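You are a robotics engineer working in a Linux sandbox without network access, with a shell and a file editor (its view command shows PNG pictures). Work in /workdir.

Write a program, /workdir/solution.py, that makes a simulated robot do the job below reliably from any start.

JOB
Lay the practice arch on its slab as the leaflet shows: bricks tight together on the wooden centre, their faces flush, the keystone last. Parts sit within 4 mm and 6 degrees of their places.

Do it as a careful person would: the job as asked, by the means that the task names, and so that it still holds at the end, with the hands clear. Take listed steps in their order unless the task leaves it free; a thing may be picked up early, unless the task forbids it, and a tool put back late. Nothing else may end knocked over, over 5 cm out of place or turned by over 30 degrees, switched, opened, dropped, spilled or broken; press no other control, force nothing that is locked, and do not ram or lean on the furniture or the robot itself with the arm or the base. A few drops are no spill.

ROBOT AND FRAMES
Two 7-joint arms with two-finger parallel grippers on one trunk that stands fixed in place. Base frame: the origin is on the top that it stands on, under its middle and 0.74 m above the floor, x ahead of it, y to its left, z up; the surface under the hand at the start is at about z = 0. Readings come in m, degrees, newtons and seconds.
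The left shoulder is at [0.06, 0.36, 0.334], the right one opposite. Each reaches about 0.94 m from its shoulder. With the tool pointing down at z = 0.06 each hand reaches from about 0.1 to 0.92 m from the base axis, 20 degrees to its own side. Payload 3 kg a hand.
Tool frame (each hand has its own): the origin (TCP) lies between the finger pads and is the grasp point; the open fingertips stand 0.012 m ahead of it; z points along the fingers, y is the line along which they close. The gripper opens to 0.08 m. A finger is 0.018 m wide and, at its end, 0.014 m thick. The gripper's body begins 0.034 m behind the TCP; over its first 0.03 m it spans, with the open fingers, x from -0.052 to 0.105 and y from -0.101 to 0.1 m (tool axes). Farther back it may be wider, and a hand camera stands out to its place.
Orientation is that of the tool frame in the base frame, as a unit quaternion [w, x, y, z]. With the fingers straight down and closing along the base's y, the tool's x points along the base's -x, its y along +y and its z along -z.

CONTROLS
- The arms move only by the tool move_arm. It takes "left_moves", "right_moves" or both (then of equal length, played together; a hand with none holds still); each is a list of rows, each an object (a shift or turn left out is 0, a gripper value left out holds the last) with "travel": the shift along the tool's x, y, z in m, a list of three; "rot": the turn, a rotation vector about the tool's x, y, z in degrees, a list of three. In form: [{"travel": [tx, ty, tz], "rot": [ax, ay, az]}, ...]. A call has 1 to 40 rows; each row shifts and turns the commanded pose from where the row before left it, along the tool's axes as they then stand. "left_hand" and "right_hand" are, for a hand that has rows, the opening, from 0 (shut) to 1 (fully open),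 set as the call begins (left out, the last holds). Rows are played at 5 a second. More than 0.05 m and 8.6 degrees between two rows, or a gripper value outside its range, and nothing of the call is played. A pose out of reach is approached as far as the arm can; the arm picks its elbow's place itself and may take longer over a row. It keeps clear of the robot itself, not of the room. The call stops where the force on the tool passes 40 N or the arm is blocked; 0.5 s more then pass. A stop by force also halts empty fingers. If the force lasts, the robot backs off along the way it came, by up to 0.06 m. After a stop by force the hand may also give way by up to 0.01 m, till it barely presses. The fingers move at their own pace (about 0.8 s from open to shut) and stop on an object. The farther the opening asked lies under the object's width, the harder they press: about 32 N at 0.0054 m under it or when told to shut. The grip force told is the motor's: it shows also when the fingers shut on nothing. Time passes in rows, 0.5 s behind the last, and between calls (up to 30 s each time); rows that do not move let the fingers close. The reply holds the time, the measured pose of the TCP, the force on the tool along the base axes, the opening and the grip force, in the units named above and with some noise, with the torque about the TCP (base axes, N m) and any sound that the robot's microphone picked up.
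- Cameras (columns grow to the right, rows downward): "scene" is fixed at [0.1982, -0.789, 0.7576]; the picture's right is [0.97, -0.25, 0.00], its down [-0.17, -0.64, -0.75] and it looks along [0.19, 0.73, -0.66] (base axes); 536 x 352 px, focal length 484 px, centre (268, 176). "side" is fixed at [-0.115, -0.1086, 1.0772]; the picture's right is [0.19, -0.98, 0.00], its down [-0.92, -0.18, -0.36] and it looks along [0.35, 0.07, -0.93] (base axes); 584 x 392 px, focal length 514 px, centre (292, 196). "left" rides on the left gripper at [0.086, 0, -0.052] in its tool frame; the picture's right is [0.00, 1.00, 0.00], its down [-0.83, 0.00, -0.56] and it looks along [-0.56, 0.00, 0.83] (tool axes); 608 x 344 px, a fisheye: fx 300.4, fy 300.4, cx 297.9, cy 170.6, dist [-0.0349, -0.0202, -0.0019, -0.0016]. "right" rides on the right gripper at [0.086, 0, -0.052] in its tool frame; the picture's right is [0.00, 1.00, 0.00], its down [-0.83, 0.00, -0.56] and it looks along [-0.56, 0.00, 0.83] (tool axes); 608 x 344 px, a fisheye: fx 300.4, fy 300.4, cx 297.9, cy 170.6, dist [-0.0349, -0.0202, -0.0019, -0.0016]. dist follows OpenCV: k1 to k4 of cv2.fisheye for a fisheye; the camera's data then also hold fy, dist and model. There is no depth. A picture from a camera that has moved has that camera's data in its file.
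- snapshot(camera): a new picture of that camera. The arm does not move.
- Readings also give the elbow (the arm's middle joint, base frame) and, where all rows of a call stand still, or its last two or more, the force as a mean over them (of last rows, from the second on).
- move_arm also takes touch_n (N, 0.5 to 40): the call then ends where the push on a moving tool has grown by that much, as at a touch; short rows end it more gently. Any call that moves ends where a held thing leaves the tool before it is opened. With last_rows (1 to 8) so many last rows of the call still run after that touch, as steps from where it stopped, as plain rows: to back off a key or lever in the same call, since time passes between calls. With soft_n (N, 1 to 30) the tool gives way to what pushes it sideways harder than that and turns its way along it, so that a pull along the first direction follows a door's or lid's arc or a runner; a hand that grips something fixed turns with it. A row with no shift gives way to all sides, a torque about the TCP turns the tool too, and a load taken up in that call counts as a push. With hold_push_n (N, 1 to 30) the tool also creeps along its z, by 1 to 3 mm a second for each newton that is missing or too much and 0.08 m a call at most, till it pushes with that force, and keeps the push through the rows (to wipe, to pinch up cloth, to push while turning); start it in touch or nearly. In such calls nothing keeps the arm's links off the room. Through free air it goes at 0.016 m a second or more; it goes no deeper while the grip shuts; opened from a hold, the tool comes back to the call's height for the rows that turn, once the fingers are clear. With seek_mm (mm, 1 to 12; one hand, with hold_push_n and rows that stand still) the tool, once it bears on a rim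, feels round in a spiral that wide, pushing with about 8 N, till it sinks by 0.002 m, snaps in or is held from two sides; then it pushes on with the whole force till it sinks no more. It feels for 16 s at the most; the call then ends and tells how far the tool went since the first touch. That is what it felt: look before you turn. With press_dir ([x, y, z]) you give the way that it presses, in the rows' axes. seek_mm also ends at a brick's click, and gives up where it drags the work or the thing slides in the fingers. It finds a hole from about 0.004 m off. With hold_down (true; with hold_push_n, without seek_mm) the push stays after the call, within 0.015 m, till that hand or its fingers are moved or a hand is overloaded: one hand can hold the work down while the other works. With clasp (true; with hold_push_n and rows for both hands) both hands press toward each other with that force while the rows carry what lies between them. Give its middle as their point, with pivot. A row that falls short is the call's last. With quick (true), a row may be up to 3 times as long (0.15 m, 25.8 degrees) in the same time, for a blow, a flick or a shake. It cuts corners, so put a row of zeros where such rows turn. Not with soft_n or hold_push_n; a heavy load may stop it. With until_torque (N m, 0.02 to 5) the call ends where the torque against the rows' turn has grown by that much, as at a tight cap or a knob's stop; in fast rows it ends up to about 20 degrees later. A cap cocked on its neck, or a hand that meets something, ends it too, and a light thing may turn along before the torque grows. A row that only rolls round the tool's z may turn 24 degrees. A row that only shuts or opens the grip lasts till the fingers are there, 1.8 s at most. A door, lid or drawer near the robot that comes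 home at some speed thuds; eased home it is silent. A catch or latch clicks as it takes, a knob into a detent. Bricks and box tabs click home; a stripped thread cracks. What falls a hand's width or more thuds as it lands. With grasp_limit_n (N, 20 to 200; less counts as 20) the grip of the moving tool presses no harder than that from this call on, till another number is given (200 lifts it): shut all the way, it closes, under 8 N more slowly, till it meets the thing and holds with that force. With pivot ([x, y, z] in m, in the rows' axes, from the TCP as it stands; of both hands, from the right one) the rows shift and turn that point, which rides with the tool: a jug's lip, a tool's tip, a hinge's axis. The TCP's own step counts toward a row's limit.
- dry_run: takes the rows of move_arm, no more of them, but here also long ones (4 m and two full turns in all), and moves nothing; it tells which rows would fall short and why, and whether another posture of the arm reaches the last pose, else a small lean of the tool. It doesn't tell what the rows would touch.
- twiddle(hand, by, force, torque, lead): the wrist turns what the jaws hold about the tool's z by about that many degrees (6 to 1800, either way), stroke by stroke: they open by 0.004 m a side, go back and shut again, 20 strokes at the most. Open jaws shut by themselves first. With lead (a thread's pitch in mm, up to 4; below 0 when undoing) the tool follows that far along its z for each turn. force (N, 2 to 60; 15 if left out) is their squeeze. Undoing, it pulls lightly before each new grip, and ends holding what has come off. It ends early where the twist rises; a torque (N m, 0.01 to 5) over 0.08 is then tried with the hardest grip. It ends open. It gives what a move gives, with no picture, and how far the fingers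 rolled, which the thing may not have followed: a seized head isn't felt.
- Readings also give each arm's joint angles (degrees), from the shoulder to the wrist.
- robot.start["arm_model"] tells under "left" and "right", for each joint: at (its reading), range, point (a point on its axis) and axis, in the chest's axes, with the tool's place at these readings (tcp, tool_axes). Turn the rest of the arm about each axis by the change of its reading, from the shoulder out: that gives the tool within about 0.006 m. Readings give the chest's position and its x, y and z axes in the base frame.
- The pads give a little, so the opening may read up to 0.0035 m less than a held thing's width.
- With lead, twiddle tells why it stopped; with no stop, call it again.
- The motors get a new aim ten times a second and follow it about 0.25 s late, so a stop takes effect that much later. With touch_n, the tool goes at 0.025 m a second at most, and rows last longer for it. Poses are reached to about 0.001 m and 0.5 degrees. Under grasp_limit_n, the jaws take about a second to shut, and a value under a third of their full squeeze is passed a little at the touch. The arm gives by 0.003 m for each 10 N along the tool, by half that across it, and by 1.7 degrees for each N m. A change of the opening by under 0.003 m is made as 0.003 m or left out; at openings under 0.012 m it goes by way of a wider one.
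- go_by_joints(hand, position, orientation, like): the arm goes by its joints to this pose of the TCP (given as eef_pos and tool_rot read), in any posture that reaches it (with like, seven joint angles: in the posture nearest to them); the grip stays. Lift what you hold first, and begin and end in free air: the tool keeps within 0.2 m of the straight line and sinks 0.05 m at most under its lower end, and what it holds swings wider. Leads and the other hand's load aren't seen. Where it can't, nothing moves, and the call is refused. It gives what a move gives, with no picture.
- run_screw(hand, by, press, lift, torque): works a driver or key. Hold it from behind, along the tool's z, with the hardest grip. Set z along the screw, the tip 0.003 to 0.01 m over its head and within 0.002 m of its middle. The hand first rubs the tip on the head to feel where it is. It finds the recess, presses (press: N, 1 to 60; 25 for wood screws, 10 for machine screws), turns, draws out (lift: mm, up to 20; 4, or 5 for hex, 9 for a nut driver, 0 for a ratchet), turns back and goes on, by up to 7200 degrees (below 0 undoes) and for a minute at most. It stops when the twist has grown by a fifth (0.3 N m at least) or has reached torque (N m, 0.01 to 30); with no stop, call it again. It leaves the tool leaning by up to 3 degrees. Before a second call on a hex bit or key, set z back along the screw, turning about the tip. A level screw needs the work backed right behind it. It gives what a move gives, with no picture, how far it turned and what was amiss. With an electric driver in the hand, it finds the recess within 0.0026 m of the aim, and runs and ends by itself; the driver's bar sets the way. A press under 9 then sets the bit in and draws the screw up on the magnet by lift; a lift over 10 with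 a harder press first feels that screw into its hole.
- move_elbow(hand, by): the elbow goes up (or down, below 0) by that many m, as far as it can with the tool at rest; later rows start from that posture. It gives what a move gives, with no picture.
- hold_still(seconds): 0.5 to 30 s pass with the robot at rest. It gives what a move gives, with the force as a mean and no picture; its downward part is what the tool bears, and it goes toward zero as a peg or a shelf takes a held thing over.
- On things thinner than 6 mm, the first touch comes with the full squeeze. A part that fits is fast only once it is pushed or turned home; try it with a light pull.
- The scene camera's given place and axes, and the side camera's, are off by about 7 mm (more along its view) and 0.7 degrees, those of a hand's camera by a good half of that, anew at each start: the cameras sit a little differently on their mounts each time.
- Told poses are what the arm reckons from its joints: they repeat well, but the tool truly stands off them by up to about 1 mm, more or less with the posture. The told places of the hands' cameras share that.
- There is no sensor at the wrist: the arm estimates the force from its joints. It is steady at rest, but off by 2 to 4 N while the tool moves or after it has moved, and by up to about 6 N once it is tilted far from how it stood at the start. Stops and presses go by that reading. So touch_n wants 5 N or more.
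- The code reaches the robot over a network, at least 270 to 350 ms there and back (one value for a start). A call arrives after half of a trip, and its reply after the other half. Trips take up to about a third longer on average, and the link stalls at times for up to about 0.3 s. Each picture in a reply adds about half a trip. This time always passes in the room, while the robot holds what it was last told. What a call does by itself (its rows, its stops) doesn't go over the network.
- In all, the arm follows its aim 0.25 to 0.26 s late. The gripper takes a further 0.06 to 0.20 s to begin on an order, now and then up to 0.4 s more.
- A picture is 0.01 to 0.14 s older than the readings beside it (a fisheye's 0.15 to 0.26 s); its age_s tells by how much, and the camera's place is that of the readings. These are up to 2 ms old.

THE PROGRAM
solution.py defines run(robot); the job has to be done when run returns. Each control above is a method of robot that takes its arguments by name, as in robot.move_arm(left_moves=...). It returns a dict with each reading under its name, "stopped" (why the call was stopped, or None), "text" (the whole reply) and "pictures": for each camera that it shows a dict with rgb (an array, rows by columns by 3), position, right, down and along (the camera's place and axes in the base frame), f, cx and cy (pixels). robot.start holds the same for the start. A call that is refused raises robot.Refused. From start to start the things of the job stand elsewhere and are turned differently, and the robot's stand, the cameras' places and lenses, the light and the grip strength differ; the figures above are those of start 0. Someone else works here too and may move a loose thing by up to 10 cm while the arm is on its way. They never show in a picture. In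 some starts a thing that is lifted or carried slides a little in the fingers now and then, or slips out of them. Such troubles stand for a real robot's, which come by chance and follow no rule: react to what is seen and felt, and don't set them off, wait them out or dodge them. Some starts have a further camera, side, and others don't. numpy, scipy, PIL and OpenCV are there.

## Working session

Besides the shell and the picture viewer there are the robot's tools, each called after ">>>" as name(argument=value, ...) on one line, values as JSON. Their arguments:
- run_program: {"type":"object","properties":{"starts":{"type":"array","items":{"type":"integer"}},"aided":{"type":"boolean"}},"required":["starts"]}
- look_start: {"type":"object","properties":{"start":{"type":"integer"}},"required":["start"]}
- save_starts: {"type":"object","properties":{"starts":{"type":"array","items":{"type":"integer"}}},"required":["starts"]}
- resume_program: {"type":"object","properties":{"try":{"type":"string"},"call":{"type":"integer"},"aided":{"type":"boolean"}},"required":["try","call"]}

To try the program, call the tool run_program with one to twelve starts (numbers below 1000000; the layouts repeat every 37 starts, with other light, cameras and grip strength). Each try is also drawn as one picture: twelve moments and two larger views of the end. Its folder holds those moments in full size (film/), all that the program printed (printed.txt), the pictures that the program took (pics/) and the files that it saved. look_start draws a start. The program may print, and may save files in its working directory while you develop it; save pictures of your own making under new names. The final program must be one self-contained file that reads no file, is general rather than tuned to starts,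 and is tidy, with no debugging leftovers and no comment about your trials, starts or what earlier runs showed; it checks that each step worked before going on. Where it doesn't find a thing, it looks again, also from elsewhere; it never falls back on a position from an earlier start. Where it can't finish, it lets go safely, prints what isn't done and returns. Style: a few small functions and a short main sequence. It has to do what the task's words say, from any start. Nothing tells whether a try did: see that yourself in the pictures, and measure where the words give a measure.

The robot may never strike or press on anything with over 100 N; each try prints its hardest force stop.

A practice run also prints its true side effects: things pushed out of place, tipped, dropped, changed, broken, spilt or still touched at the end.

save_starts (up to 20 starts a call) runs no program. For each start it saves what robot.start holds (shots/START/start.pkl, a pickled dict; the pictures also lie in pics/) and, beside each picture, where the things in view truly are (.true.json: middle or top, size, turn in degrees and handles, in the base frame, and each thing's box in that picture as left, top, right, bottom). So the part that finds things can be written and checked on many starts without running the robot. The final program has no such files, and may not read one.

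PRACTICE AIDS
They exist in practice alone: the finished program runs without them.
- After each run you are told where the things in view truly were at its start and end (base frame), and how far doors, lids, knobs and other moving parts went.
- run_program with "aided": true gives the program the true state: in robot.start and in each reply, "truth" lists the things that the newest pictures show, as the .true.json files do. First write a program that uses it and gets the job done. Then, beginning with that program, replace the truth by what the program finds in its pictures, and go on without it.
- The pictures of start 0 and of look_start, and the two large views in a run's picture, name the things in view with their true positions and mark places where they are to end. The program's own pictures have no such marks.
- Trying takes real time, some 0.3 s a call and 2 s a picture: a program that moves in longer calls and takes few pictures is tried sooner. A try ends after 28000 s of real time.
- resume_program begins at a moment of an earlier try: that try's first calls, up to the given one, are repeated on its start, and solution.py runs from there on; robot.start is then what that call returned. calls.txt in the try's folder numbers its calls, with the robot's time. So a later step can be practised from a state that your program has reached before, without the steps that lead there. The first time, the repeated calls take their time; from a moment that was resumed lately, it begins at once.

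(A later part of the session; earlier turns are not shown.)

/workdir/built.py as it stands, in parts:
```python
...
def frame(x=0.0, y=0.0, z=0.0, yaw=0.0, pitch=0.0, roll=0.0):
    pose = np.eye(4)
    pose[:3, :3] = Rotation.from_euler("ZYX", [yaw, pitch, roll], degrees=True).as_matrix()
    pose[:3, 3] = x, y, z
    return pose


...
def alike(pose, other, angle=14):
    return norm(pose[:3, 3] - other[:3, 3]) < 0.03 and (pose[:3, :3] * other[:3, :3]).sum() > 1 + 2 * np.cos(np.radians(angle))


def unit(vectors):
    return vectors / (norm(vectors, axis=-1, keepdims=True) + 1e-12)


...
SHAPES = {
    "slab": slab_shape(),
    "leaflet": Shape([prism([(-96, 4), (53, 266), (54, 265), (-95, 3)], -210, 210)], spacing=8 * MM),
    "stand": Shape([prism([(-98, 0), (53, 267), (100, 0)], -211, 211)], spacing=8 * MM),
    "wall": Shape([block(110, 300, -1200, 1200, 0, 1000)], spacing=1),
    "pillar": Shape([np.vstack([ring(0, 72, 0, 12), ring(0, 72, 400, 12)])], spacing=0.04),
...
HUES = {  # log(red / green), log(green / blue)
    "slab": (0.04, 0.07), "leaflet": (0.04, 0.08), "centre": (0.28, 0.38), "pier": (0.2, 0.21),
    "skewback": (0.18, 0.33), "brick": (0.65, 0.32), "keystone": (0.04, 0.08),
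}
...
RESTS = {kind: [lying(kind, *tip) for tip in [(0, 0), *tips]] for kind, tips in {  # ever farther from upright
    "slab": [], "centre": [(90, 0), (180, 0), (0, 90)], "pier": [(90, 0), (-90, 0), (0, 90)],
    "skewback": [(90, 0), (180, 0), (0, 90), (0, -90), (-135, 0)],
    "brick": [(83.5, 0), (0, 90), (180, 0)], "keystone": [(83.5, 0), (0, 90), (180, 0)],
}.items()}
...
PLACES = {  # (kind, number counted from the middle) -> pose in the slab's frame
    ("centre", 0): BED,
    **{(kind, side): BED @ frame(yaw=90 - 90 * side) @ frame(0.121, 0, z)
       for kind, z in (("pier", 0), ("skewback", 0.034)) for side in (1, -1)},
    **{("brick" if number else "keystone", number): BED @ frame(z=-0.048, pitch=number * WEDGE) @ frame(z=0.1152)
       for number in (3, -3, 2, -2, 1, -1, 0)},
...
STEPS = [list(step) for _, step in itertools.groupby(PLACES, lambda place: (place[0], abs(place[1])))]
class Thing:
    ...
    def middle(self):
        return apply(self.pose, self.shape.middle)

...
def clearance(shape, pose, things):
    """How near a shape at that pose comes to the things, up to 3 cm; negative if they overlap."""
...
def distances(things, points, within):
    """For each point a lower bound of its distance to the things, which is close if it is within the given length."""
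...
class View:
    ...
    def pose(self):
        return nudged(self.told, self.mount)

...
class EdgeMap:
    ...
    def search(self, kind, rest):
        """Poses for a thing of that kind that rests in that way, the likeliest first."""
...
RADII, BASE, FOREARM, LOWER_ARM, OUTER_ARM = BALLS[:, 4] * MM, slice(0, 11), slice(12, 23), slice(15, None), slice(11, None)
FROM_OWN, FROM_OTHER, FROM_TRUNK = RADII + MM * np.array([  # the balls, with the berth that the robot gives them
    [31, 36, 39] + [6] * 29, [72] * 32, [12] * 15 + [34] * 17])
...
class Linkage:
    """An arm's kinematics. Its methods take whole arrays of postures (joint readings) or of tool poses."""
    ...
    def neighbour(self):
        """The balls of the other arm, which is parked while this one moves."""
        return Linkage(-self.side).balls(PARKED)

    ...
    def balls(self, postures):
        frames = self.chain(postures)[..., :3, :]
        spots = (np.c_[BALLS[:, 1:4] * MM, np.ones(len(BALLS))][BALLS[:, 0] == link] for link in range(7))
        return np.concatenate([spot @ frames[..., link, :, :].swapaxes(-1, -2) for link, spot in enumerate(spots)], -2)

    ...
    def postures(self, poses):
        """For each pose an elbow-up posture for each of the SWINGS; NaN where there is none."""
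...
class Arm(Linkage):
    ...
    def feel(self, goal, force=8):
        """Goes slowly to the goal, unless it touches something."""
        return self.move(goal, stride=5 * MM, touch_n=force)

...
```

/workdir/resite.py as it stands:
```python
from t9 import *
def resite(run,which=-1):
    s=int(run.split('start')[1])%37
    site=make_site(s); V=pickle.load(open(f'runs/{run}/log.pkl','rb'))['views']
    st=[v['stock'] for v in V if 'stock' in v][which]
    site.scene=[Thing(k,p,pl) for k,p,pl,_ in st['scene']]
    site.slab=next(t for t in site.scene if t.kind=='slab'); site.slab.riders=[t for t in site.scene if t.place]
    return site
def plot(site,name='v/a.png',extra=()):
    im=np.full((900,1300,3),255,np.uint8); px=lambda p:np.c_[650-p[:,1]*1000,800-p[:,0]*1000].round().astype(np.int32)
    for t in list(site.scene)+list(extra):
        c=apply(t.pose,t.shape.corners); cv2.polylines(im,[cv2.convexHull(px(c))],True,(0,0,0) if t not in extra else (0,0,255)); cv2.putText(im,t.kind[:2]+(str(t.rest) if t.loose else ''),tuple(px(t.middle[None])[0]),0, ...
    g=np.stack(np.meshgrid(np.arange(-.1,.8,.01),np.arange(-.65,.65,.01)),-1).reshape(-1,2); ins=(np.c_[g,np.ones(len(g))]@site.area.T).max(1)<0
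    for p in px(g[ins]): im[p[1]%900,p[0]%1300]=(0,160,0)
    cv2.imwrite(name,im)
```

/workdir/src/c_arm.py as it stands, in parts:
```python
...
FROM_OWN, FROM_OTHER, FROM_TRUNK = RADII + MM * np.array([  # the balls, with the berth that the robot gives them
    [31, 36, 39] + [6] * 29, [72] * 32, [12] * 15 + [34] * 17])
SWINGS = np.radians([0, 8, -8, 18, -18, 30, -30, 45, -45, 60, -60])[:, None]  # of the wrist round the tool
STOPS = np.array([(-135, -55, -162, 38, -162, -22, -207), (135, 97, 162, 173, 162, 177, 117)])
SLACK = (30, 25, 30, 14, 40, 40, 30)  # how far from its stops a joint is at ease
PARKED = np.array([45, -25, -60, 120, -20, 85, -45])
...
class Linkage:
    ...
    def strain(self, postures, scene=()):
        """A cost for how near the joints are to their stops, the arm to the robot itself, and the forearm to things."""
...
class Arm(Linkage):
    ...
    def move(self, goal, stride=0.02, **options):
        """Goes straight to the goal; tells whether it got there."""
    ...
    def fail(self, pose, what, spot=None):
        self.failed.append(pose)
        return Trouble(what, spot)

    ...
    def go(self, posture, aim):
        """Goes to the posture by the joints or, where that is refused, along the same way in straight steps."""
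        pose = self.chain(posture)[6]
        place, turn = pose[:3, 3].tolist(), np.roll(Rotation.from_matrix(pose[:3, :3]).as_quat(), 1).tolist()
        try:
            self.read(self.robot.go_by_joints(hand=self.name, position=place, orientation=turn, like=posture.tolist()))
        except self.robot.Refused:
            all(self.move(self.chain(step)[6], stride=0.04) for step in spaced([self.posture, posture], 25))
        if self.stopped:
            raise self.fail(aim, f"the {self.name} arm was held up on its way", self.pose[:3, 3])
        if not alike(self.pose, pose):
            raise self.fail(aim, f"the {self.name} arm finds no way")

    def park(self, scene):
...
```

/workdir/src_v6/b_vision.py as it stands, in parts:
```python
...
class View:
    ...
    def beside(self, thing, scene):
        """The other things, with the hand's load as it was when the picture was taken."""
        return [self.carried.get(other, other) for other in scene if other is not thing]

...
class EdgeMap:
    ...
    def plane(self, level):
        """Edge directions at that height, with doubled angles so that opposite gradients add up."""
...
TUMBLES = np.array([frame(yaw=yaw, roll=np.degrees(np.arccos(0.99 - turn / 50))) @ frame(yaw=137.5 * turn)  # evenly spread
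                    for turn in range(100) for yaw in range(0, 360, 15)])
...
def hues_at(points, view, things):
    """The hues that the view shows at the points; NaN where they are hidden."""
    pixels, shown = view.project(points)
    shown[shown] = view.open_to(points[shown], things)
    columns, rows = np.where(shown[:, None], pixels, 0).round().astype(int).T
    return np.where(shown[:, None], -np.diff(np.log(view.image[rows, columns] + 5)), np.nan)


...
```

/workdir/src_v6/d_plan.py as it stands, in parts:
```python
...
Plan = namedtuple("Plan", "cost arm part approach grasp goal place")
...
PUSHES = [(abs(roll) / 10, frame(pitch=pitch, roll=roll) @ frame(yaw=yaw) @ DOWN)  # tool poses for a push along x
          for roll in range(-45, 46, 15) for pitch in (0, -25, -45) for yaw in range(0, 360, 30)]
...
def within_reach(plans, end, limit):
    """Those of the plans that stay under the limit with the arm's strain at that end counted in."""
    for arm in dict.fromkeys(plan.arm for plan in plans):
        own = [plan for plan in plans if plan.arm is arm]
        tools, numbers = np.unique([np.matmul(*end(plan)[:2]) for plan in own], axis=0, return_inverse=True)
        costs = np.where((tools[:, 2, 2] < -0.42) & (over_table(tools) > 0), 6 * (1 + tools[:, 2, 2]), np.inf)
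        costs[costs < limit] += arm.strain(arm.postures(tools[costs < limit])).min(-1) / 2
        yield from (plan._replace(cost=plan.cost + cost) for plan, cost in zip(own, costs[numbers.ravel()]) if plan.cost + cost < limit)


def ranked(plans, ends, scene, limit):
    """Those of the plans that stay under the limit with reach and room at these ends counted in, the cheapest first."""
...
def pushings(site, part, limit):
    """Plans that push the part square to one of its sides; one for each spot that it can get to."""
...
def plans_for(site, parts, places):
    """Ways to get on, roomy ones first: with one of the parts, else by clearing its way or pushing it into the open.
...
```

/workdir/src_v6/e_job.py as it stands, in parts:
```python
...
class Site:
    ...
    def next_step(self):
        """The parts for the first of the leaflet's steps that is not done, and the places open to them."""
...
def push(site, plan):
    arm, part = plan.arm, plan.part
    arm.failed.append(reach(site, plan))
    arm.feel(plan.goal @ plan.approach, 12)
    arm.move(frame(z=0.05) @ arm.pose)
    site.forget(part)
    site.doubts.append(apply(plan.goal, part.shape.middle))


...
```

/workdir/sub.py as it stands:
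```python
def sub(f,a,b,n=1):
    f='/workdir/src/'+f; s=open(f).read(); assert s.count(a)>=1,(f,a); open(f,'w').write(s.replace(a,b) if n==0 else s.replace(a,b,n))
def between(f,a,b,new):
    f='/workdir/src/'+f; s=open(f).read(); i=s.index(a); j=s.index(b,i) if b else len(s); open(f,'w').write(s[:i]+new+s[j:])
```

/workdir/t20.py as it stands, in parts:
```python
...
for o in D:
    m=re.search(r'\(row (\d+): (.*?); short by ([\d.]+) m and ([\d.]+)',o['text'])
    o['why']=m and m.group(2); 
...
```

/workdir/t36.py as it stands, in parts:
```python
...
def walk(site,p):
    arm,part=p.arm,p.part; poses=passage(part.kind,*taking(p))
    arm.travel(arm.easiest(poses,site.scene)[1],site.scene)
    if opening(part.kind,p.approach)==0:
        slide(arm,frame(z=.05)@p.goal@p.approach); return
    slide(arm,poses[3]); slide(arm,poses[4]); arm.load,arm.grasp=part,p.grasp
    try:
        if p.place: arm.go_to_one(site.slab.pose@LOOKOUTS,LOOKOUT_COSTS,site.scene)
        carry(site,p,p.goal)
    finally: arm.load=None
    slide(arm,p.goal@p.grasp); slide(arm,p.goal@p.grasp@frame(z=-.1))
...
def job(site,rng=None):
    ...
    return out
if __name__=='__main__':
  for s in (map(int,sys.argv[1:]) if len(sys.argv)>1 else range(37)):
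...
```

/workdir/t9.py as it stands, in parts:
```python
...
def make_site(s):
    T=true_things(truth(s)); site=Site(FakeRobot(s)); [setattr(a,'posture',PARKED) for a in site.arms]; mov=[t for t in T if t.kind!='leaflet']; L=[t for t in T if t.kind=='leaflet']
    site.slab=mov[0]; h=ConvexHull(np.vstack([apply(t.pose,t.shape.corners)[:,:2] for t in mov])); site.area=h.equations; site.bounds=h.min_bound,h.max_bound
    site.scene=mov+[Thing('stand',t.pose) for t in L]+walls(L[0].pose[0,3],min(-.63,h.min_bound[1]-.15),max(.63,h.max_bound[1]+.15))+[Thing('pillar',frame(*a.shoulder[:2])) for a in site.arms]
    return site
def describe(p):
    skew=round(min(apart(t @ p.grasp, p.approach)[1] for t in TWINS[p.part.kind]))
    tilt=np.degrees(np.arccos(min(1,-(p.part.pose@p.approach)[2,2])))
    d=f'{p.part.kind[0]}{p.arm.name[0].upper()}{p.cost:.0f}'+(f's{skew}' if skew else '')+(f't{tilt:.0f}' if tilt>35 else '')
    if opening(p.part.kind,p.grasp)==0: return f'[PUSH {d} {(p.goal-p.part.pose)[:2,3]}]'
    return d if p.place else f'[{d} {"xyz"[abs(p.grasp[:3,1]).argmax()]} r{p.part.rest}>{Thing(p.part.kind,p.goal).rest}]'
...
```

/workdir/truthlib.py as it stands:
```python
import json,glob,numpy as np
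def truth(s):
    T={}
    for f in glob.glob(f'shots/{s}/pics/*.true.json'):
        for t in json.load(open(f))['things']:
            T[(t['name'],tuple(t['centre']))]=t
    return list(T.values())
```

```bash
cd /workdir && export OMP_NUM_THREADS=1; cat > t37.py <<'P'
from dev import *
D=[o for s in (23,7) for o in pickle.load(open(f'runs/024_start{s}/out.pkl','rb'))]
for o in D:
    m=re.search(r'\(row (\d+): (.*?); short by ([\d.]+) m and ([\d.]+)',o['text'])
    o['why']=m and m.group(2)
    if m: o['n']=int(m.group(1)); o['short']=float(m.group(3))
R=[]
for o in D:
    if o['why'] and 'meet' in o['why'] and 'joint' not in o['why'] and o['n']>1:
        L=Linkage(o['side']); T=frame(*(-o['d']*(0.005*(o['n']-1)-o['short'])))@o['T']; q=L.postures(T[None])[0,0]
        if np.isfinite(q).all(): R.append(dict(o,Tb=T,q2=q,b=L.balls(q),nb=Linkage(-o['side']).balls(o['other']),arm='other arm' in o['why']))
if __name__=='__main__':
  print(Counter((re.sub(r'\d','',o['why'] or '')[:40],o.get('n')==1) for o in D).most_common(7))
  for arm in (0,1):
    rows=[]
    for o in R:
        if o['arm']==arm:
            d=norm(o['b'][11:,None]-o['nb'],axis=-1)-RADII[11:,None]-RADII; tr=(norm(o['b'][:,:2],axis=1)-FROM_TRUNK).min()
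            if tr<0.015 and not arm: continue
            i,j=np.unravel_index(d.argmin(),d.shape); rows.append((i+11,j,d.min()*1000))
    print('arm' if arm else 'body',len(rows))
    for k,c in sorted(Counter(r[:2] for r in rows).items()):
        print('  ',*k,'n',c,np.percentile([r[2] for r in rows if r[:2]==k],[0,25,50,75,100]).round())
P
python t37.py
```

```text
[(("the arm would meet the robot's body", False), 516), (('the arm would meet the other arm', False), 323), (("the arm would meet the robot's body", True), 17), (('the arm is stretched', True), 16), (('joint  at its end ( is at the shoulder)', True), 11), (('joint ,  at its end ( is at the shoulder', True), 5), (('', False), 4)]
body 380
   19 3 n 23 [-7.  5. 18. 27. 79.]
   19 4 n 11 [-4.  0.  6. 19. 28.]
   19 5 n 7 [ 3.  8. 11. 14. 29.]
   19 6 n 10 [-6. 11. 23. 31. 38.]
   19 7 n 3 [-18.   6.  30.  45.  60.]
   21 3 n 7 [ 8. 26. 26. 28. 31.]
   21 4 n 1 [31. 31. 31. 31. 31.]
   21 7 n 1 [13. 13. 13. 13. 13.]
   22 3 n 4 [46. 47. 47. 49. 57.]
   22 4 n 2 [43. 44. 44. 45. 46.]
   23 1 n 3 [47. 47. 47. 50. 52.]
   23 2 n 4 [51. 52. 53. 53. 54.]
   23 3 n 4 [50. 51. 52. 52. 53.]
   23 4 n 1 [36. 36. 36. 36. 36.]
   24 3 n 1 [33. 33. 33. 33. 33.]
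   24 4 n 2 [36. 37. 39. 40. 42.]
   25 1 n 40 [21. 31. 33. 35. 39.]
   25 2 n 24 [23. 35. 38. 41. 46.]
   25 3 n 6 [16. 17. 21. 27. 30.]
   25 4 n 1 [103. 103. 103. 103. 103.]
   26 1 n 11 [26. 29. 32. 34. 37.]
   26 2 n 21 [28. 33. 38. 41. 46.]
   26 3 n 6 [24. 27. 33. 35. 55.]
   26 7 n 1 [32. 32. 32. 32. 32.]
   27 0 n 16 [ 28.  32.  33.  34. 107.]
   27 1 n 27 [32. 36. 38. 40. 42.]
   27 2 n 19 [20. 27. 33. 42. 44.]
   27 3 n 1 [17. 17. 17. 17. 17.]
   28 0 n 6 [26. 30. 31. 32. 33.]
   28 1 n 19 [33. 35. 37. 39. 42.]
   28 2 n 6 [15. 35. 38. 42. 43.]
   28 3 n 2 [10. 11. 11. 12. 12.]
   29 0 n 10 [ 26.  30.  33.  33. 101.]
   29 1 n 33 [29. 32. 35. 36. 40.]
   29 2 n 16 [27. 30. 32. 33. 88.]
   29 3 n 3 [ 10.  22.  35.  84. 134.]
   30 0 n 7 [29. 34. 35. 44. 56.]
   30 1 n 5 [32. 33. 35. 37. 39.]
   30 2 n 3 [41. 42. 42. 43. 43.]
   31 0 n 6 [29. 33. 35. 39. 55.]
   31 1 n 5 [34. 35. 35. 40. 41.]
   31 2 n 2 [42. 44. 45. 47. 48.]
arm 323
   19 2 n 2 [-7. -6. -4. -2. -0.]
   19 3 n 5 [-25. -22.  -9.  27.  36.]
   19 4 n 3 [-1. -0.  0. 12. 23.]
   19 5 n 14 [-19.  -9.  -6.  11.  27.]
   19 6 n 13 [-29. -14.  -2.   3.  51.]
   19 7 n 5 [-12.  -8.  -1.  21.  52.]
   20 3 n 1 [29. 29. 29. 29. 29.]
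   20 5 n 1 [69. 69. 69. 69. 69.]
   21 3 n 7 [-18.  -5.  13.  22.  31.]
   21 4 n 5 [-5.  1. 13. 34. 40.]
   21 5 n 17 [-13.   0.  16.  23.  41.]
   21 6 n 14 [-13.  -3.   7.  18.  43.]
   21 7 n 20 [-16. -10.  10.  15.  32.]
   22 5 n 1 [15. 15. 15. 15. 15.]
   22 6 n 2 [15. 16. 18. 19. 21.]
   22 7 n 4 [11. 16. 20. 23. 25.]
   23 3 n 2 [17. 19. 20. 22. 23.]
   23 5 n 1 [23. 23. 23. 23. 23.]
   24 4 n 4 [ 8.  8. 12. 16. 17.]
   24 5 n 4 [-2. 11. 19. 25. 26.]
   24 7 n 3 [14. 16. 18. 20. 23.]
   25 0 n 1 [30. 30. 30. 30. 30.]
   25 1 n 3 [58. 59. 61. 61. 62.]
   25 2 n 3 [18. 19. 20. 50. 80.]
   25 3 n 27 [-1.  6. 10. 12. 22.]
   25 4 n 18 [-6.  5.  9. 13. 46.]
   25 5 n 1 [24. 24. 24. 24. 24.]
   25 7 n 4 [13. 19. 21. 22. 24.]
   26 1 n 2 [27. 29. 31. 34. 36.]
   26 2 n 1 [29. 29. 29. 29. 29.]
   26 3 n 16 [-5.  6.  8. 11. 22.]
   26 4 n 10 [ 6.  7. 10. 13. 28.]
   26 5 n 1 [13. 13. 13. 13. 13.]
   26 6 n 1 [26. 26. 26. 26. 26.]
   26 7 n 12 [-5.  5. 18. 26. 32.]
   27 0 n 1 [29. 29. 29. 29. 29.]
   27 2 n 5 [ 6.  9. 13. 16. 17.]
   27 3 n 9 [-7.  3.  6.  9. 13.]
   27 4 n 2 [3. 3. 4. 5. 5.]
   28 2 n 7 [ 9. 10. 12. 13. 46.]
   28 3 n 6 [ 4.  6. 12. 21. 27.]
   28 4 n 2 [13. 13. 13. 13. 13.]
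   29 1 n 5 [34. 37. 39. 43. 55.]
   29 2 n 22 [ 1.  6. 10. 19. 36.]
   29 3 n 24 [-13.  -3.   1.   8.  46.]
   29 4 n 5 [-10.   9.  11.  24.  53.]
   29 5 n 1 [23. 23. 23. 23. 23.]
   29 7 n 2 [11. 16. 22. 27. 33.]
   30 1 n 2 [34. 35. 36. 37. 38.]
   31 1 n 1 [34. 34. 34. 34. 34.]
   31 3 n 1 [8. 8. 8. 8. 8.]
```

```bash
cd /workdir && export OMP_NUM_THREADS=1; python - <<'P'
from t37 import *
for o in R:
    d=norm(o['b'][11:,None]-o['nb'],axis=-1)-RADII[11:,None]-RADII; i,j=np.unravel_index(d.argmin(),d.shape)
    tr=(norm(o['b'][:,:2],axis=1)-RADII)
    if d.min()>(0.044 if o['arm'] else 0.057):
        print('arm ' if o['arm'] else 'body',o['side'],(i+11,int(j)),round(d.min()*1000),'trunk',round(tr.min()*1000),tr.argmin(),o['Tb'][:3,3],'z',o['Tb'][:3,2],o['q2'].round().astype(int),o['n'],o['short'])
P
```

```text
body 1 (np.int64(20), 4) 69 trunk 16 13 [ 0.35 -0.32  0.03] z [ 0.38  0.38 -0.84] [ 87  76 -29  48   0  76 103] 3 0.004
body 1 (np.int64(25), 4) 103 trunk 76 13 [ 0.32 -0.32  0.15] z [ 0.01 -0.   -1.  ] [  70   44   -1   81    0   55 -218] 9 0.006
arm  1 (np.int64(25), 4) 46 trunk 66 13 [ 0.26 -0.33  0.2 ] z [-0.  0. -1.] [  74   38    0   83    0   59 -220] 22 0.003
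arm  1 (np.int64(29), 1) 55 trunk 77 13 [ 0.24 -0.24  0.08] z [-0.19  0.33 -0.92] [  67   45    7   87    0   70 -224] 20 0.008
arm  1 (np.int64(29), 3) 46 trunk 90 14 [ 0.22 -0.25  0.15] z [ 0.  0. -1.] [  75   27    0  109    0   44 -216] 23 0.006
arm  1 (np.int64(20), 5) 69 trunk 34 13 [ 0.29 -0.33  0.15] z [ 0.07  0.27 -0.96] [ 79  56 -10  58   0  80 112] 15 0.004
arm  1 (np.int64(25), 1) 61 trunk 55 13 [ 0.28 -0.33  0.03] z [ 0.  0. -1.] [  72   55    0   79    0   46 -222] 18 0.007
arm  1 (np.int64(29), 4) 53 trunk 58 13 [ 0.26 -0.34  0.15] z [ 0.  0. -1.] [ 74  42   0  83   0  55 125] 22 0.005
body 1 (np.int64(29), 3) 134 trunk 65 13 [ 0.28 -0.16  0.2 ] z [ 0.02  0.5  -0.86] [  93   30  -26   98    0   82 -220] 2 0.005
body 1 (np.int64(29), 0) 101 trunk 80 13 [ 0.25 -0.18  0.05] z [ 0.01  0.06 -1.  ] [  74   33   -3  118    0   33 -208] 10 0.004
body 1 (np.int64(29), 2) 88 trunk 105 14 [ 0.23 -0.2   0.12] z [-0. -0. -1.] [  73   24    0  120    0   36 -209] 15 0.006
arm  -1 (np.int64(28), 2) 46 trunk 86 12 [0.24 0.34 0.12] z [-0.06  0.25 -0.97] [  65   40   12   97    0   30 -225] 26 0.004
arm  -1 (np.int64(19), 7) 52 trunk 59 12 [0.34 0.33 0.08] z [ 0.04 -0.19 -0.98] [  73   60   -7   60    0   69 -220] 5 0.003
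body -1 (np.int64(19), 7) 60 trunk 70 12 [0.31 0.33 0.12] z [ 0. -0. -1.] [  70   47    0   79    0   54 -219] 11 0.006
body -1 (np.int64(19), 3) 74 trunk 74 12 [0.33 0.33 0.03] z [-0.    0.01 -1.  ] [  69   57    0   76    0   47 -218] 8 0.003
arm  -1 (np.int64(19), 6) 51 trunk 59 12 [0.29 0.33 0.08] z [ 0. -0. -1.] [ 72  50   0  80   0  50 134] 16 0.006
body -1 (np.int64(19), 3) 79 trunk 74 12 [0.33 0.32 0.05] z [ 0. -0. -1.] [  69   54    0   78    0   48 -218] 8 0.005
arm  1 (np.int64(25), 1) 58 trunk 50 13 [ 0.27 -0.35  0.03] z [-0. -0. -1.] [ 73  58   0  75   0  48 131] 19 0.004
body 1 (np.int64(27), 0) 107 trunk 76 13 [ 0.34 -0.34  0.03] z [ 0. -0. -1.] [  68   62    0   67    0   51 -217] 6 0.005
arm  1 (np.int64(25), 1) 62 trunk 51 13 [ 0.27 -0.35  0.05] z [-0. -0. -1.] [ 73  55   0  76   0  49 130] 19 0.005
arm  1 (np.int64(25), 4) 46 trunk 60 13 [ 0.27 -0.35  0.2 ] z [-0. -0. -1.] [  74   42    0   77    0   62 -223] 21 0.006
arm  1 (np.int64(25), 2) 80 trunk 58 13 [ 0.29 -0.35  0.08] z [-0. -0. -1.] [ 72  53   0  75   0  52 130] 16 0.005
```

```bash
cd /workdir && export OMP_NUM_THREADS=1; python - <<'P'
from sub import *
sub('c_arm.py','[72] * 32,','[33, 40] + [45] * 30,')
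sub('c_arm.py','STOPS = np.array([(-135, -55, -162, 38, -162, -22, -207), (135, 97, 162, 173, 162, 177, 117)])','STOPS = np.array([(-135, -55, -162, 38, -162, -22, -199), (135, 97, 162, 173, 162, 177, 109)])')
sub('c_arm.py','SLACK = (30, 25, 30, 14, 40, 40, 30)','SLACK = (30, 25, 30, 14, 40, 40, 24)')
sub('c_arm.py','''        if not alike(self.pose, pose):
            raise self.fail(aim, f"the {self.name} arm finds no way")''','''        if not alike(self.pose, pose):
            self.move(frame(*0.05 * unit((0.42, 0.15 * self.side, 0.4) - self.pose[:3, 3])) @ self.pose)  # toward open air
            raise self.fail(aim, f"the {self.name} arm finds no way")''')
sub('d_plan.py','''        costs[costs < limit] += arm.strain(arm.postures(tools[costs < limit])).min(-1) / 2
''','''        for batch in np.array_split(np.flatnonzero(costs < limit), len(tools) // 300 + 1):
            costs[batch] += arm.strain(arm.postures(tools[batch])).min(-1) / 2
''')
P
sh lg.sh 021_start11 0 999 150 | grep -v '^c[0-9]* v[0-9]* refit' | tail -22; python - <<'P'
import pickle,os
print(os.listdir('/workdir/runs/021_start11'))
P
```

```text
c156 v35 NOTE injected drop pier [0.263 0.004 0.158]
c159 v35 TROUBLE the pier has slipped from the fingers
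c173 v38 RELEASED pier (-0.5 -0.5 0.2 | -0.1 -0.2 0.7) ('pier', 1) [2.70e-01 4.53e+02] 0.44
c173 v38 RELEASED pier (-2.0 0.7 0.2 | 0.1 -0.5 -0.6) ('pier', -1) [2.10e-01 3.82e+02] 0.33
c173 v38 RELEASED keystone (0.2 0.0 -0.0 | -0.3 0.5 1.6) ('keystone', 0) [1.90e-01 3.49e+02] 0.75
c173 v38 found [(pier, ([ 0.276, -0.068, 0.017]), ([0., 0., 1.])), (keystone, ([0.245, 0. , 0.036]), ([0., 0., 1.]))] missing before [pier, keystone]
c173 v38 PLAN left pier [.228 -.407 0] -> [.381 .12 .027] pier 1 12.6 [4 0 31] [0 16] x AXISy rest 0 skew 0
c177 v38 NOTE refused go_by_joints it found no way there; nothing moved [72 53 1 69 18 54 98]
c189 v41 NOTE refused go_by_joints it found no way there; nothing moved [ 56 60 30 66 -13 53 114]
c191 v41 NOTE refused go_by_joints it found no way there; nothing moved [ 58 18 12 105 -5 57 114]
c192 v41 TROUBLE the left arm finds no way
c192 v41 PLAN left pier [.241 -.364 .131] -> [.381 .12 .027] pier 1 3.7 [3 1 31] [-0 16] x AXISy rest 4 skew 0
c195 v41 NOTE injected drop pier [0.264 0.004 0.198]
c196 v41 STOP left None [-1.7, -0.8, 2.3] w 0.064 ['heard: thud']
c198 v41 TROUBLE the pier has slipped from the fingers
c208 v44 RELEASED centre (-0.8 -0.5 0.0 | 0.1 -0.7 0.4) ('centre', 0) [5.60e-01 6.15e+02] 0.98
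c208 v44 RELEASED pier (-1.0 -0.8 0.2 | -0.1 -0.4 1.0) ('pier', 1) [2.50e-01 4.95e+02] 0.44
c208 v44 found [(pier, ([0.308, 0.002, 0.035]), ([ 0.6, -0. , 0.8]))] missing before [pier]
c208 v44 PLAN right pier [.317 .002 .022] -> [.365 -.398 0] None 6.1 [27 -0 25] [0 -30] x AXISy rest 4 skew 0
c234 v49 PLAN left pier [.364 -.398 .001] -> [.382 .122 .026] pier 1 6.2 [4 0 31] [0 16] x AXISy rest 0 skew 0
c272 v56 PLAN left brick [.167 -.026 -.002] -> [.215 -.148 0] None 2.2 [-0 -0 45] [-0 -0] x AXISx rest 0 skew 0
c297 v61 PLAN left brick [.138 -.099 -.002] -> [.165 -.198 0] None .4 [0 -0 37] [0 -0] x AXISy rest 0 skew 0
['log.txt', 'film', 'calls.txt', 'solution.py', 'printed.txt', 'pics', 'film.png']
```

```bash
cd /workdir && export OMP_NUM_THREADS=1; grep -E "truth (keystone|pier|arch slab)" runs/021_start11/log.txt | tail -8 | sed 's/ \+/ /g'; cat > t38.py <<'P'
from resite import *
import cProfile,pstats,resource
def site11():
    site=make_site(11); S=site.scene; site.slab.pose=frame(.375,-.001,0,87)
    def lay(t,pl): t.pose,t.place=site.slab.pose@PLACES[pl],pl; site.slab.riders.append(t)
    lay(next(t for t in S if t.kind=='centre'),('centre',0)); P=[t for t in S if t.kind=='pier']; lay(P[0],('pier',1)); P[1].pose=frame(.274,-.069,0,-93)
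    next(t for t in S if t.kind=='keystone').pose=frame(.245,0,0,0)
    return site
if __name__=='__main__':
    site=site11(); plot(site)
    for i in range(5):
        pr=cProfile.Profile(); t0=time.time(); o=pr.runcall(step,site); print(o,round(time.time()-t0),resource.getrusage(0).ru_maxrss//1000,'MB',flush=True)
        if time.time()-t0>40: pstats.Stats(pr).sort_stats('cumtime').print_stats(22); break
P
timeout 570 python t38.py | cut -c1-140
```

```text
 458.0 c202 v42 truth keystone [0.235, 0.0, 0.036] 49.0 0
 520.4 c223 v47 truth pier brick [0.304, 0.0, 0.087] 0.0 145
 531.7 c229 v48 truth pier brick [0.366, -0.398, 0.067] -80.0 179
 540.4 c234 v49 truth pier brick [0.364, -0.397, 0.017] -80.0 180
 583.4 c256 v53 truth pier brick [0.264, 0.005, 0.197] 178.0 164
 592.4 c261 v54 truth pier brick [0.378, 0.122, 0.119] 88.0 180
 595.5 c264 v55 truth pier brick [0.378, 0.12, 0.111] 88.0 180
 607.5 c272 v56 truth pier brick [0.379, 0.121, 0.044] 88.0 180
[bL2 x r0>0] 18 159 MB
[bL1 y r0>0] 14 159 MB
[kL1 y r0>0] 18 177 MB
pL19s15 1 177 MB
sR0 0 177 MB
```

View /workdir/v/a.png

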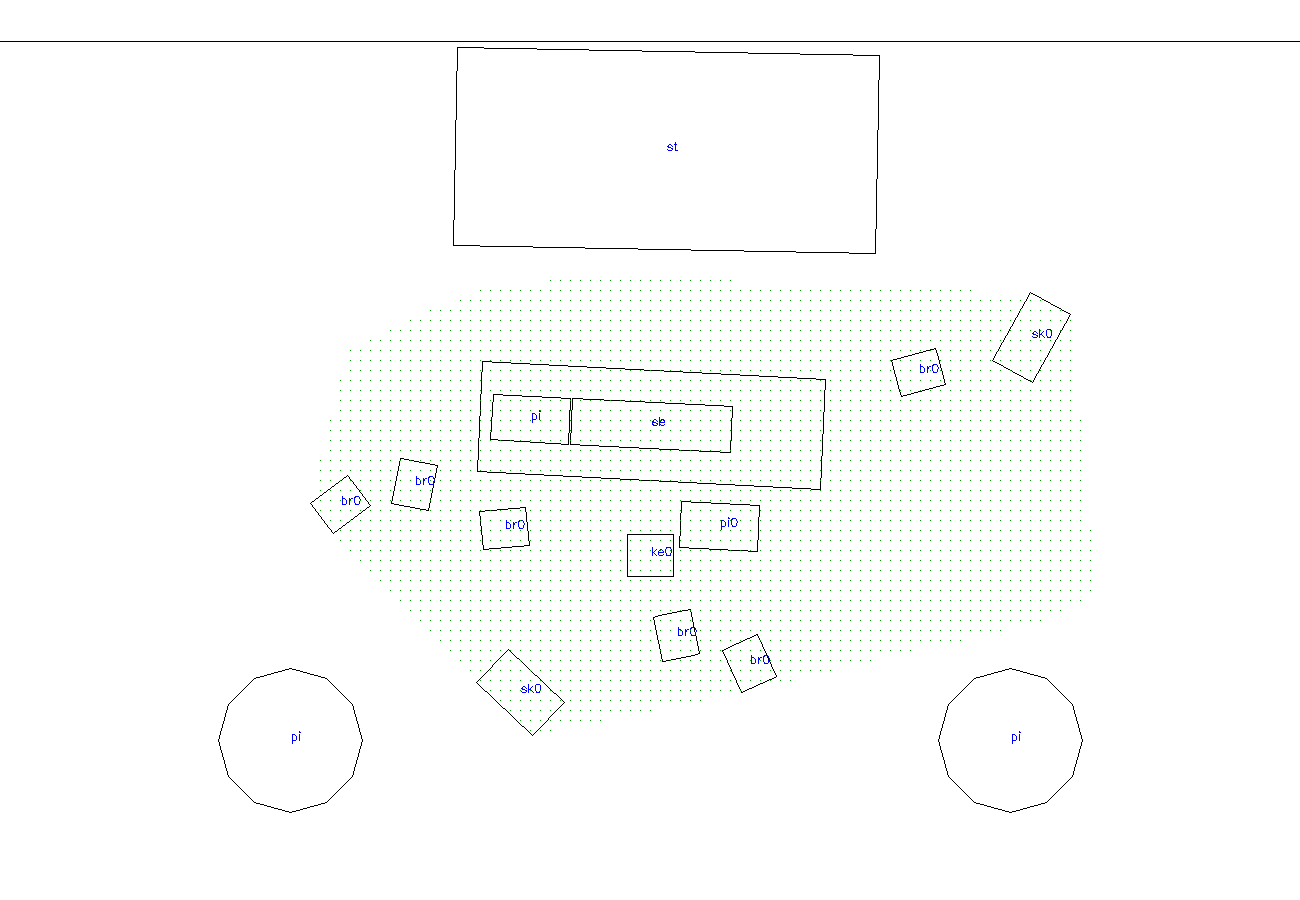

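```bash
cd /workdir && export OMP_NUM_THREADS=1; python - <<'P'
from sub import *
between('b_vision.py','    def search_leaning(self','        for pose in TUMBLES','''    def cells_for(self, kind, scene, level):
        """The cells at that height that are next to things and show the kind's hue."""
        spots = np.dstack([self.grid, np.full(self.grid.shape[:2], level * self.cell)])
        gaps = distances(scene, spots, SHAPES[kind].radius)
        keep = (gaps > 0.009) & (gaps < SHAPES[kind].radius)
        errors = np.array([norm(hues_at(spots[keep], view, view.beside(None, scene)) - HUES[kind], axis=1) for view in self.views])
        keep[keep] = (errors < 0.25).sum(0) > 1 + 4 * (errors >= 0.25).sum(0)
        return np.c_[np.argwhere(keep), np.full(keep.sum(), level)]

    def search_leaning(self, kind, scene):
        """Poses for a thing of that kind that lies on or against other things in any way, the likeliest first."""
        shape, cell, pad, top = SHAPES[kind], self.cell, int(SHAPES[kind].radius / self.cell) + 1, int(0.16 / self.cell)
        cells = np.vstack([self.cells_for(kind, scene, level) for level in range(int(0.012 / cell) + 1, top)])
        spots, peaks, tried = np.c_[self.grid[cells[:, 0], cells[:, 1]], cells[:, 2] * cell], [], []
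        volume = np.pad(np.dstack([self.plane(level) for level in range(top + pad)]), pad)
        strides = np.array(volume.strides) // volume.itemsize
        starts = (cells + pad) @ strides
''')
between('d_plan.py','def pushings(','def leads_to','''def pushings(site, part, limit):
    """Plans that push the part by one of its sides, squarely or at a slant; one for each spot that it can get to."""
    others, (low, high) = [t for t in site.scene if t is not part], site.bounds
    room = min(0.005, clearance(part.shape, part.pose, others) - 0.001)
    sides = [plane for plane in part.shape.planes[0] @ inv(part.pose) if abs(plane[2]) < 0.3]
    for slant, side in itertools.product((0, 30, -30), sides):
        contact = part.middle[:2] - unit(side[:2]) * (side @ (*part.middle, 1))
        outset = frame(*contact, 0.024, yaw=np.degrees(np.arctan2(-side[1], -side[0])) + slant) @ frame(-0.035)
        tools = [(cost + abs(slant) / 10, inv(part.pose) @ outset @ tool) for cost, tool in PUSHES]
        for length in np.arange(0.02, 0.15, 0.02):
            goal = frame(*outset[:2, 0] * length) @ part.pose
            if clearance(part.shape, goal, others) < room or any(abs(goal[:2, 3] - (low + high) / 2) > (high - low) / 2 + 0.01):
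                break
            plans = [Plan(cost, arm, part, tool, tool, goal, None) for cost, tool in tools for arm in site.arms]
            yield from itertools.islice(ranked(plans, [taking, halfway, leaving], site.scene, limit), int(length > 0.05))


''')
P
grep -n "def opening" -A 7 src/d_plan.py; cat > t39.py <<'P'
from t36 import *
from resite import *
import resource
site=resite('021_start25'); t0=time.time(); print(job(site),round(time.time()-t0),resource.getrusage(0).ru_maxrss//1000)
P
timeout 500 python t39.py; cat t34.py | head -30
```

```text
43:def opening(kind, approach):
44-    """How far the fingers open, in mm, to pass the part; beside it they stay shut."""
45-    if SHAPES[kind].distance(approach[None, :3, 3]) > 0.02:
46-        return 0
47-    x, y, z = apply(inv(approach), SHAPES[kind].points).T
48-    return min(80, round(2 * abs(y[(abs(x) < 0.03) & (z < 0.014)]).max(initial=0) / MM + 8))
49-
50-
['[PUSH sR8 [ 0.   -0.06]]', '[sR13s25 z r4>4]', '[sL12s8 z r4>1]', '[sR7t60 y r1>0]', 'sL1', 'bR1', 'bR3', 'bL0', 'bL2', 'bR7t40', '[bL2 x r0>0]', 'bL0', '[kL2 x r0>0]', 'kL8'] 54 175
from cases import *
for a in sys.argv[1:]:
    name,i=a.split(':'); i=int(i)
    views,scene,missing,U,low,high=case(name,i); t0=time.time()
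    found=detect(missing,EdgeMap(views,low,high),scene,tipped=True,least=.42)
    rt={id(t):r for r,t in detect.rated}
    print(name,i,len(views),missing,[(u['centre'],u['tilt']) for u in U],[(t.middle.round(3).tolist(),round(float(rt[id(t)]),2),t.rest) for t in found],
      'false',[round(float(r),2) for r,t in sorted(detect.rated,key=lambda e:-e[0]) if all(norm(t.middle-u['centre'])>.02 for u in U)][:2],'%.0fs'%(time.time()-t0),flush=True)
```

```bash
cd /workdir && export OMP_NUM_THREADS=1; python - <<'P'
from sub import *
sub('d_plan.py','approach[None, :3, 3]) > 0.02:','approach[None, :3, 3]) > 0.005:')
sub('d_plan.py','''        outset = frame(*contact, 0.024, yaw=np.degrees(np.arctan2(-side[1], -side[0])) + slant) @ frame(-0.035)
        tools = [(cost + abs(slant) / 10, inv(part.pose) @ outset @ tool) for cost, tool in PUSHES]
''','''        way = frame(*contact, 0.024, yaw=np.degrees(np.arctan2(-side[1], -side[0])) + slant)
        before, against = (inv(part.pose) @ way @ frame(-gap) for gap in (0.034, 0.013))
''')
sub('d_plan.py','goal = frame(*outset[:2, 0] * length) @ part.pose','goal = frame(*way[:2, 0] * length) @ part.pose')
sub('d_plan.py','plans = [Plan(cost, arm, part, tool, tool, goal, None) for cost, tool in tools for arm in site.arms]',
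 'plans = [Plan(cost + abs(slant) / 10, arm, part, before @ tool, against @ tool, goal, None) for cost, tool in PUSHES for arm in site.arms]')
sub('d_plan.py','int(length > 0.05))','int(length > 0.03))')
sub('e_job.py','arm.feel(plan.goal @ plan.approach, 12)','arm.feel(plan.goal @ plan.grasp, 12)')
P
sed -i 's/frame(z=.05)@p.goal@p.approach/frame(z=.05)@p.goal@p.grasp/' t36.py
cat > t40.py <<'P'
from t36 import *
from resite import plot
import resource,signal
def dropped(seed):
    rng=np.random.default_rng(seed); site=make_site(int(rng.integers(37))); n=int(rng.integers(12)); places=list(PLACES)
    for pl in places[:n]:
        c=[t for t in site.scene if t.kind==pl[0] and not t.place]
        if not c: return None
        t=c[rng.integers(len(c))]; t.pose,t.place=site.slab.pose@PLACES[pl],pl; site.slab.riders.append(t)
    kind=places[n][0]; c=[t for t in site.scene if t.kind==kind and not t.place]
    if not c: return None
    part=c[rng.integers(len(c))]; others=[t for t in site.scene if t is not part]
    for _ in range(200):
        a=rng.random(); p=(part.middle*a+site.slab.middle*(1-a))[:2]+rng.normal(0,.04,2); rest=RESTS[kind][rng.integers(len(RESTS[kind]))]
        pose=frame(*p,0,rng.uniform(0,360))@rest
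        if clearance(part.shape,pose,others)<.001: continue
        d=frame(yaw=rng.uniform(0,360))[:2,0]*.004
        for k in range(int(rng.exponential(.09)/.004)):
            if clearance(part.shape,frame(*d)@pose,others)<0:
                if rng.random()<.5:   # settles flat against the obstacle
                    best=max((frame(*pose[:2,3],0,y)@frame(*-pose[:2,3])@pose for y in range(-45,46,3)),key=lambda q:clearance(part.shape,q,others)); pose=best
                    for _ in range(8):
                        if clearance(part.shape,frame(*d)@pose,others)>0: pose=frame(*d)@pose
                break
            pose=frame(*d)@pose
        part.pose=pose; break
    return site,part,places[n]
def solve(site,part):
    out=[]
    while len(out)<9 and not part.place:
        places=[pl for st in STEPS for pl in st if pl[0]==part.kind and pl not in site.laid][:1] if 0 else site.next_step()[1]
        p=next(plans_for(site,[part],places),None)
        if p is None: out.append('**NONE**'); break
        out.append(describe(p))
        try: walk(site,p)
        except Trouble as e: out[-1]+='!!'+str(e); continue
        p.part.pose,p.part.place=p.goal,p.place
    return out
if __name__=='__main__':
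  for seed in map(int,sys.argv[1:]):
    r=dropped(seed)
    if not r: continue
    site,part,pl=r; t0=time.time(); m=part.middle; rest=part.rest; room=clearance(part.shape,part.pose,[t for t in site.scene if t is not part])
    out=solve(site,part); print(seed,'OK ' if part.place else 'BAD',part.kind,m[:2],'r%d'%rest,'room %.0f'%(room*1000),'%.0fs'%(time.time()-t0),resource.getrusage(0).ru_maxrss//1000,' '.join(out),flush=True)
P
(python t36.py $(seq 0 36) > o1.txt 2>&1 &) ; (python t40.py $(seq 0 99) > o2.txt 2>&1 &); sleep 575; cut -c1-170 o2.txt | sed 's/ \+/ /g'
```

```text
0 OK brick [-0.36 0.04] r0 room 30 13s 109 bL1!!no route bL1!!no route bR1!!no route bR1!!no route bR1!!no route bR1
1 OK brick [0.32 0.26] r1 room 23 8s 131 [bR1 y r1>1] [bL16s15 y r1>0] bR4
2 OK skewback [0.31 0.38] r4 room 30 9s 131 [sR3 z r4>4] [sL9 z r4>1] [sL15s15t61 y r1>0] sR0
3 OK pier [0.58 0.26] r2 room 17 3s 131 [pL12 y r2>0] pR6
4 OK keystone [ 0.52 -0.03] r3 room 3 28s 183 [kL2 x r3>3] [kL18s8t41 y r3>1] [kL18s15 y r1>0] kR0
5 OK brick [ 0.39 -0.39] r1 room 30 0s 183 bR11t51
6 OK brick [0.26 0.05] r1 room 13 2s 183 [bR11s8 y r1>0] bL3
7 OK brick [ 0.15 -0.27] r1 room 16 7s 183 [kL6 y r0>0] bR18t51
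8 OK skewback [ 0.44 -0.03] r2 room 6 126s 183 [PUSH sL10 [0. 0.08]] [sR18s15 y r2>2] [sR10 y r2>1] [sR14 y r1>0] sL0
9 OK brick [-0.04 -0.04] r2 room 30 46s 183 [bR14t60 z r2>1]!!no route [bL17s8t60 z r2>1]!!no route [bR16 z r2>2]!!no route [bR20s15t60 z r2>2] [bL18s15 x r2>0] bR0
10 OK keystone [ 0.31 -0.54] r2 room 30 7s 183 [kR17s8t60 z r2>1] [kR13s8 y r1>0] kL0
11 OK pier [ 0.5 -0.3] r3 room 2 9s 183 [pL11 z r3>2] [pR15 y r2>0] pL6
12 OK skewback [0.05 0.01] r2 room 10 37s 183 [bR3 y r0>0] [sL12 y r2>2] [sL16 y r2>1] [sL19s25 y r1>1] [sR18s8t41 y r1>0] sL2
13 OK brick [ 0.23 -0.1 ] r0 room 30 1s 183 bL0
14 OK brick [ 0.04 -0.16] r2 room 30 6s 183 [bR16s8t60 z r2>1] bR12
15 OK brick [ 0.28 -0.14] r1 room 1 1s 183 bL18
16 OK brick [ 0.21 -0.01] r2 room 3 17s 183 [bR2 z r2>2] [bL10t60 z r2>1] bR10
17 OK brick [ 0.42 -0.65] r0 room 30 1s 183 bR1
18 OK skewback [ 0.25 -0.04] r4 room 19 7s 183 [sR16s8 z r4>1] [sR10 y r1>0] sR0
19 OK brick [0.24 0.27] r0 room 30 1s 183 bR3
20 OK skewback [0.19 0.15] r0 room 30 1s 183 sR0
21 OK brick [ 0.1 -0.17] r2 room 30 6s 183 [bL2 x r2>2] [bL11s8 x r2>0] bR0
22 OK skewback [ 0.41 -0.29] r5 room 30 7s 183 [sL1 y r5>2] [sR13s8 y r2>1] [sL19s15 y r1>0] sR0
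23 OK brick [0.15 0.17] r0 room 30 1s 183 bR1
24 OK skewback [ 0.17 -0.11] r5 room 30 13s 183 [sL12 y r5>2] [sR13 y r2>1] [sR18s8 y r1>0] sR0
25 OK pier [ 0.29 -0.08] r0 room 3 154s 183 [PUSH pL7 [ 0. -0.04]] pL26s22
26 OK brick [0.24 0.12] r0 room 17 2s 183 bR4
27 OK brick [0.22 0.15] r3 room 26 26s 183 [bR2 x r3>3] [bL7t60 x r3>2] [bL13s8t60 z r2>1] bL10
28 OK brick [ 0.16 -0.07] r3 room 30 13s 183 [bL8 x r3>2] [bR12 x r2>0] bL1
29 OK centre [ 0.51 -0. ] r0 room 2 5s 183 cR16s15
30 OK pier [ 0.43 -0.37] r2 room 1 3s 183 [pR15s8 y r2>0] pL7
```

```bash
cd /workdir && sleep 540; tail -n +32 o2.txt | cut -c1-170 | sed 's/ \+/ /g' | awk '$2=="BAD" || /!!/ || /PUSH/'; wc -l o2.txt; sed 's/ \+/ /g; s/\. / /g' o1.txt | cut -c1-170
```

```text
45 o2.txt
0 18 routes 61 6s cR4s8 [bL4 x r0>0]
 exc 530 t 1.1 right [ 80 5 -14 132 5 100 3.] [102 -21 34 158 -15 89 -12.] False 6
1 14 routes 49 4s 
2 57 routes 71 6s pR9s8 [PUSH pL4 [ 0.11 -0.05]] [PUSH sR6 [-0.09 -0.11]] sR7s8 [kR14s15 x r0>0]
3 21 routes 63 7s cR9s8 bR15s8t49 [bL13s8 y r0>0] bR17s15
4 18 routes 53 5s pR16s8 [bR7t50 x r0>0]
5 32 routes 69 7s cL4s8 pR16s15 [bL1 y r0>0] [kL1 y r0>0] [sR18s15t52 y r0>0]
6 30 routes 58 6s cL4s8 pL14s8 bR10s8 bR13s15 [bL4 x r0>0]
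7 14 routes 54 6s sL10t40
8 19 routes 64 6s pL13 [sR15s8t41 y r0>0] [bR2 x r0>0]
9 17 routes 54 5s pL11s8 bR4s8
10 15 routes 52 5s sL8s15 bR17s15
11 19 routes 62 6s cR4s8 pL16
12 21 routes 63 6s pR16s15 sR16s15
```

```bash
cd /workdir; ps aux --sort=-%cpu | head -5 | cut -c1-150; tail -n +32 o2.txt | cut -c1-120; tail -3 o1.txt | cut -c1-150; python -c "import py_spy" 2>&1 | tail -1
```

```text
USER       PID %CPU %MEM    VSZ   RSS TTY      STAT START   TIME COMMAND
root      1406  0.5  0.0      0     0 ?        I    07:29   3:59 [kdamond.0]
31 OK  brick [ 0.43 -0.22] r0 room 5 17s 183 [bL2 x r0>0] bL1
32 OK  pier [ 0.29 -0.52] r3 room 30 5s 183 [pR7 z r3>1] [pR5t40 y r1>0] pR8
33 OK  brick [ 0.26 -0.04] r3 room 30 22s 183 [bL2 x r3>3] [bL18s15t40 y r3>1] bL16
34 OK  centre [ 0.52 -0.05] r1 room 2 453s 185 [cR22s8t50 y r1>1] [cL19t40 y r1>0] cR0
35 OK  skewback [ 0.49 -0.63] r3 room 1 12s 185 [sR2 z r3>3] [sR9 z r3>1] [sR11 y r1>0] sR9
36 OK  pier [ 0.4  -0.31] r1 room 1 3s 185 [pR9s8t41 y r1>0] pR6
37 OK  brick [ 0.18 -0.03] r1 room 30 13s 185 [bR1 y r1>1] [bR11 y r1>0] bR1
38 OK  brick [0.43 0.23] r0 room 1 3s 185 bL3
39 OK  brick [0.27 0.13] r3 room 2 33s 185 [bR2 x r3>3] [bL12t50 x r3>2] [bL11t60 z r2>1] bR8
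40 OK  brick [ 0.17 -0.11] r0 room 30 1s 185 bL1
41 OK  keystone [ 0.45 -0.14] r1 room 30 12s 185 [kR11 y r1>0] kR3
42 OK  brick [ 0.21 -0.42] r0 room 30 19s 185 [bL20s15 y r0>0] bL0
43 OK  brick [0.41 0.18] r3 room 30 4s 185 [bL14t40 y r3>1] bR10
44 OK  pier [ 0.49 -0.08] r1 room 23 5s 185 [pR15 y r1>0] pR16s25
10 15 routes 52 5s sL8s15 bR17s15
11 19 routes 62 6s cR4s8 pL16
12 21 routes 63 6s pR16s15 sR16s15
ModuleNotFoundError: No module named 'py_spy'
```

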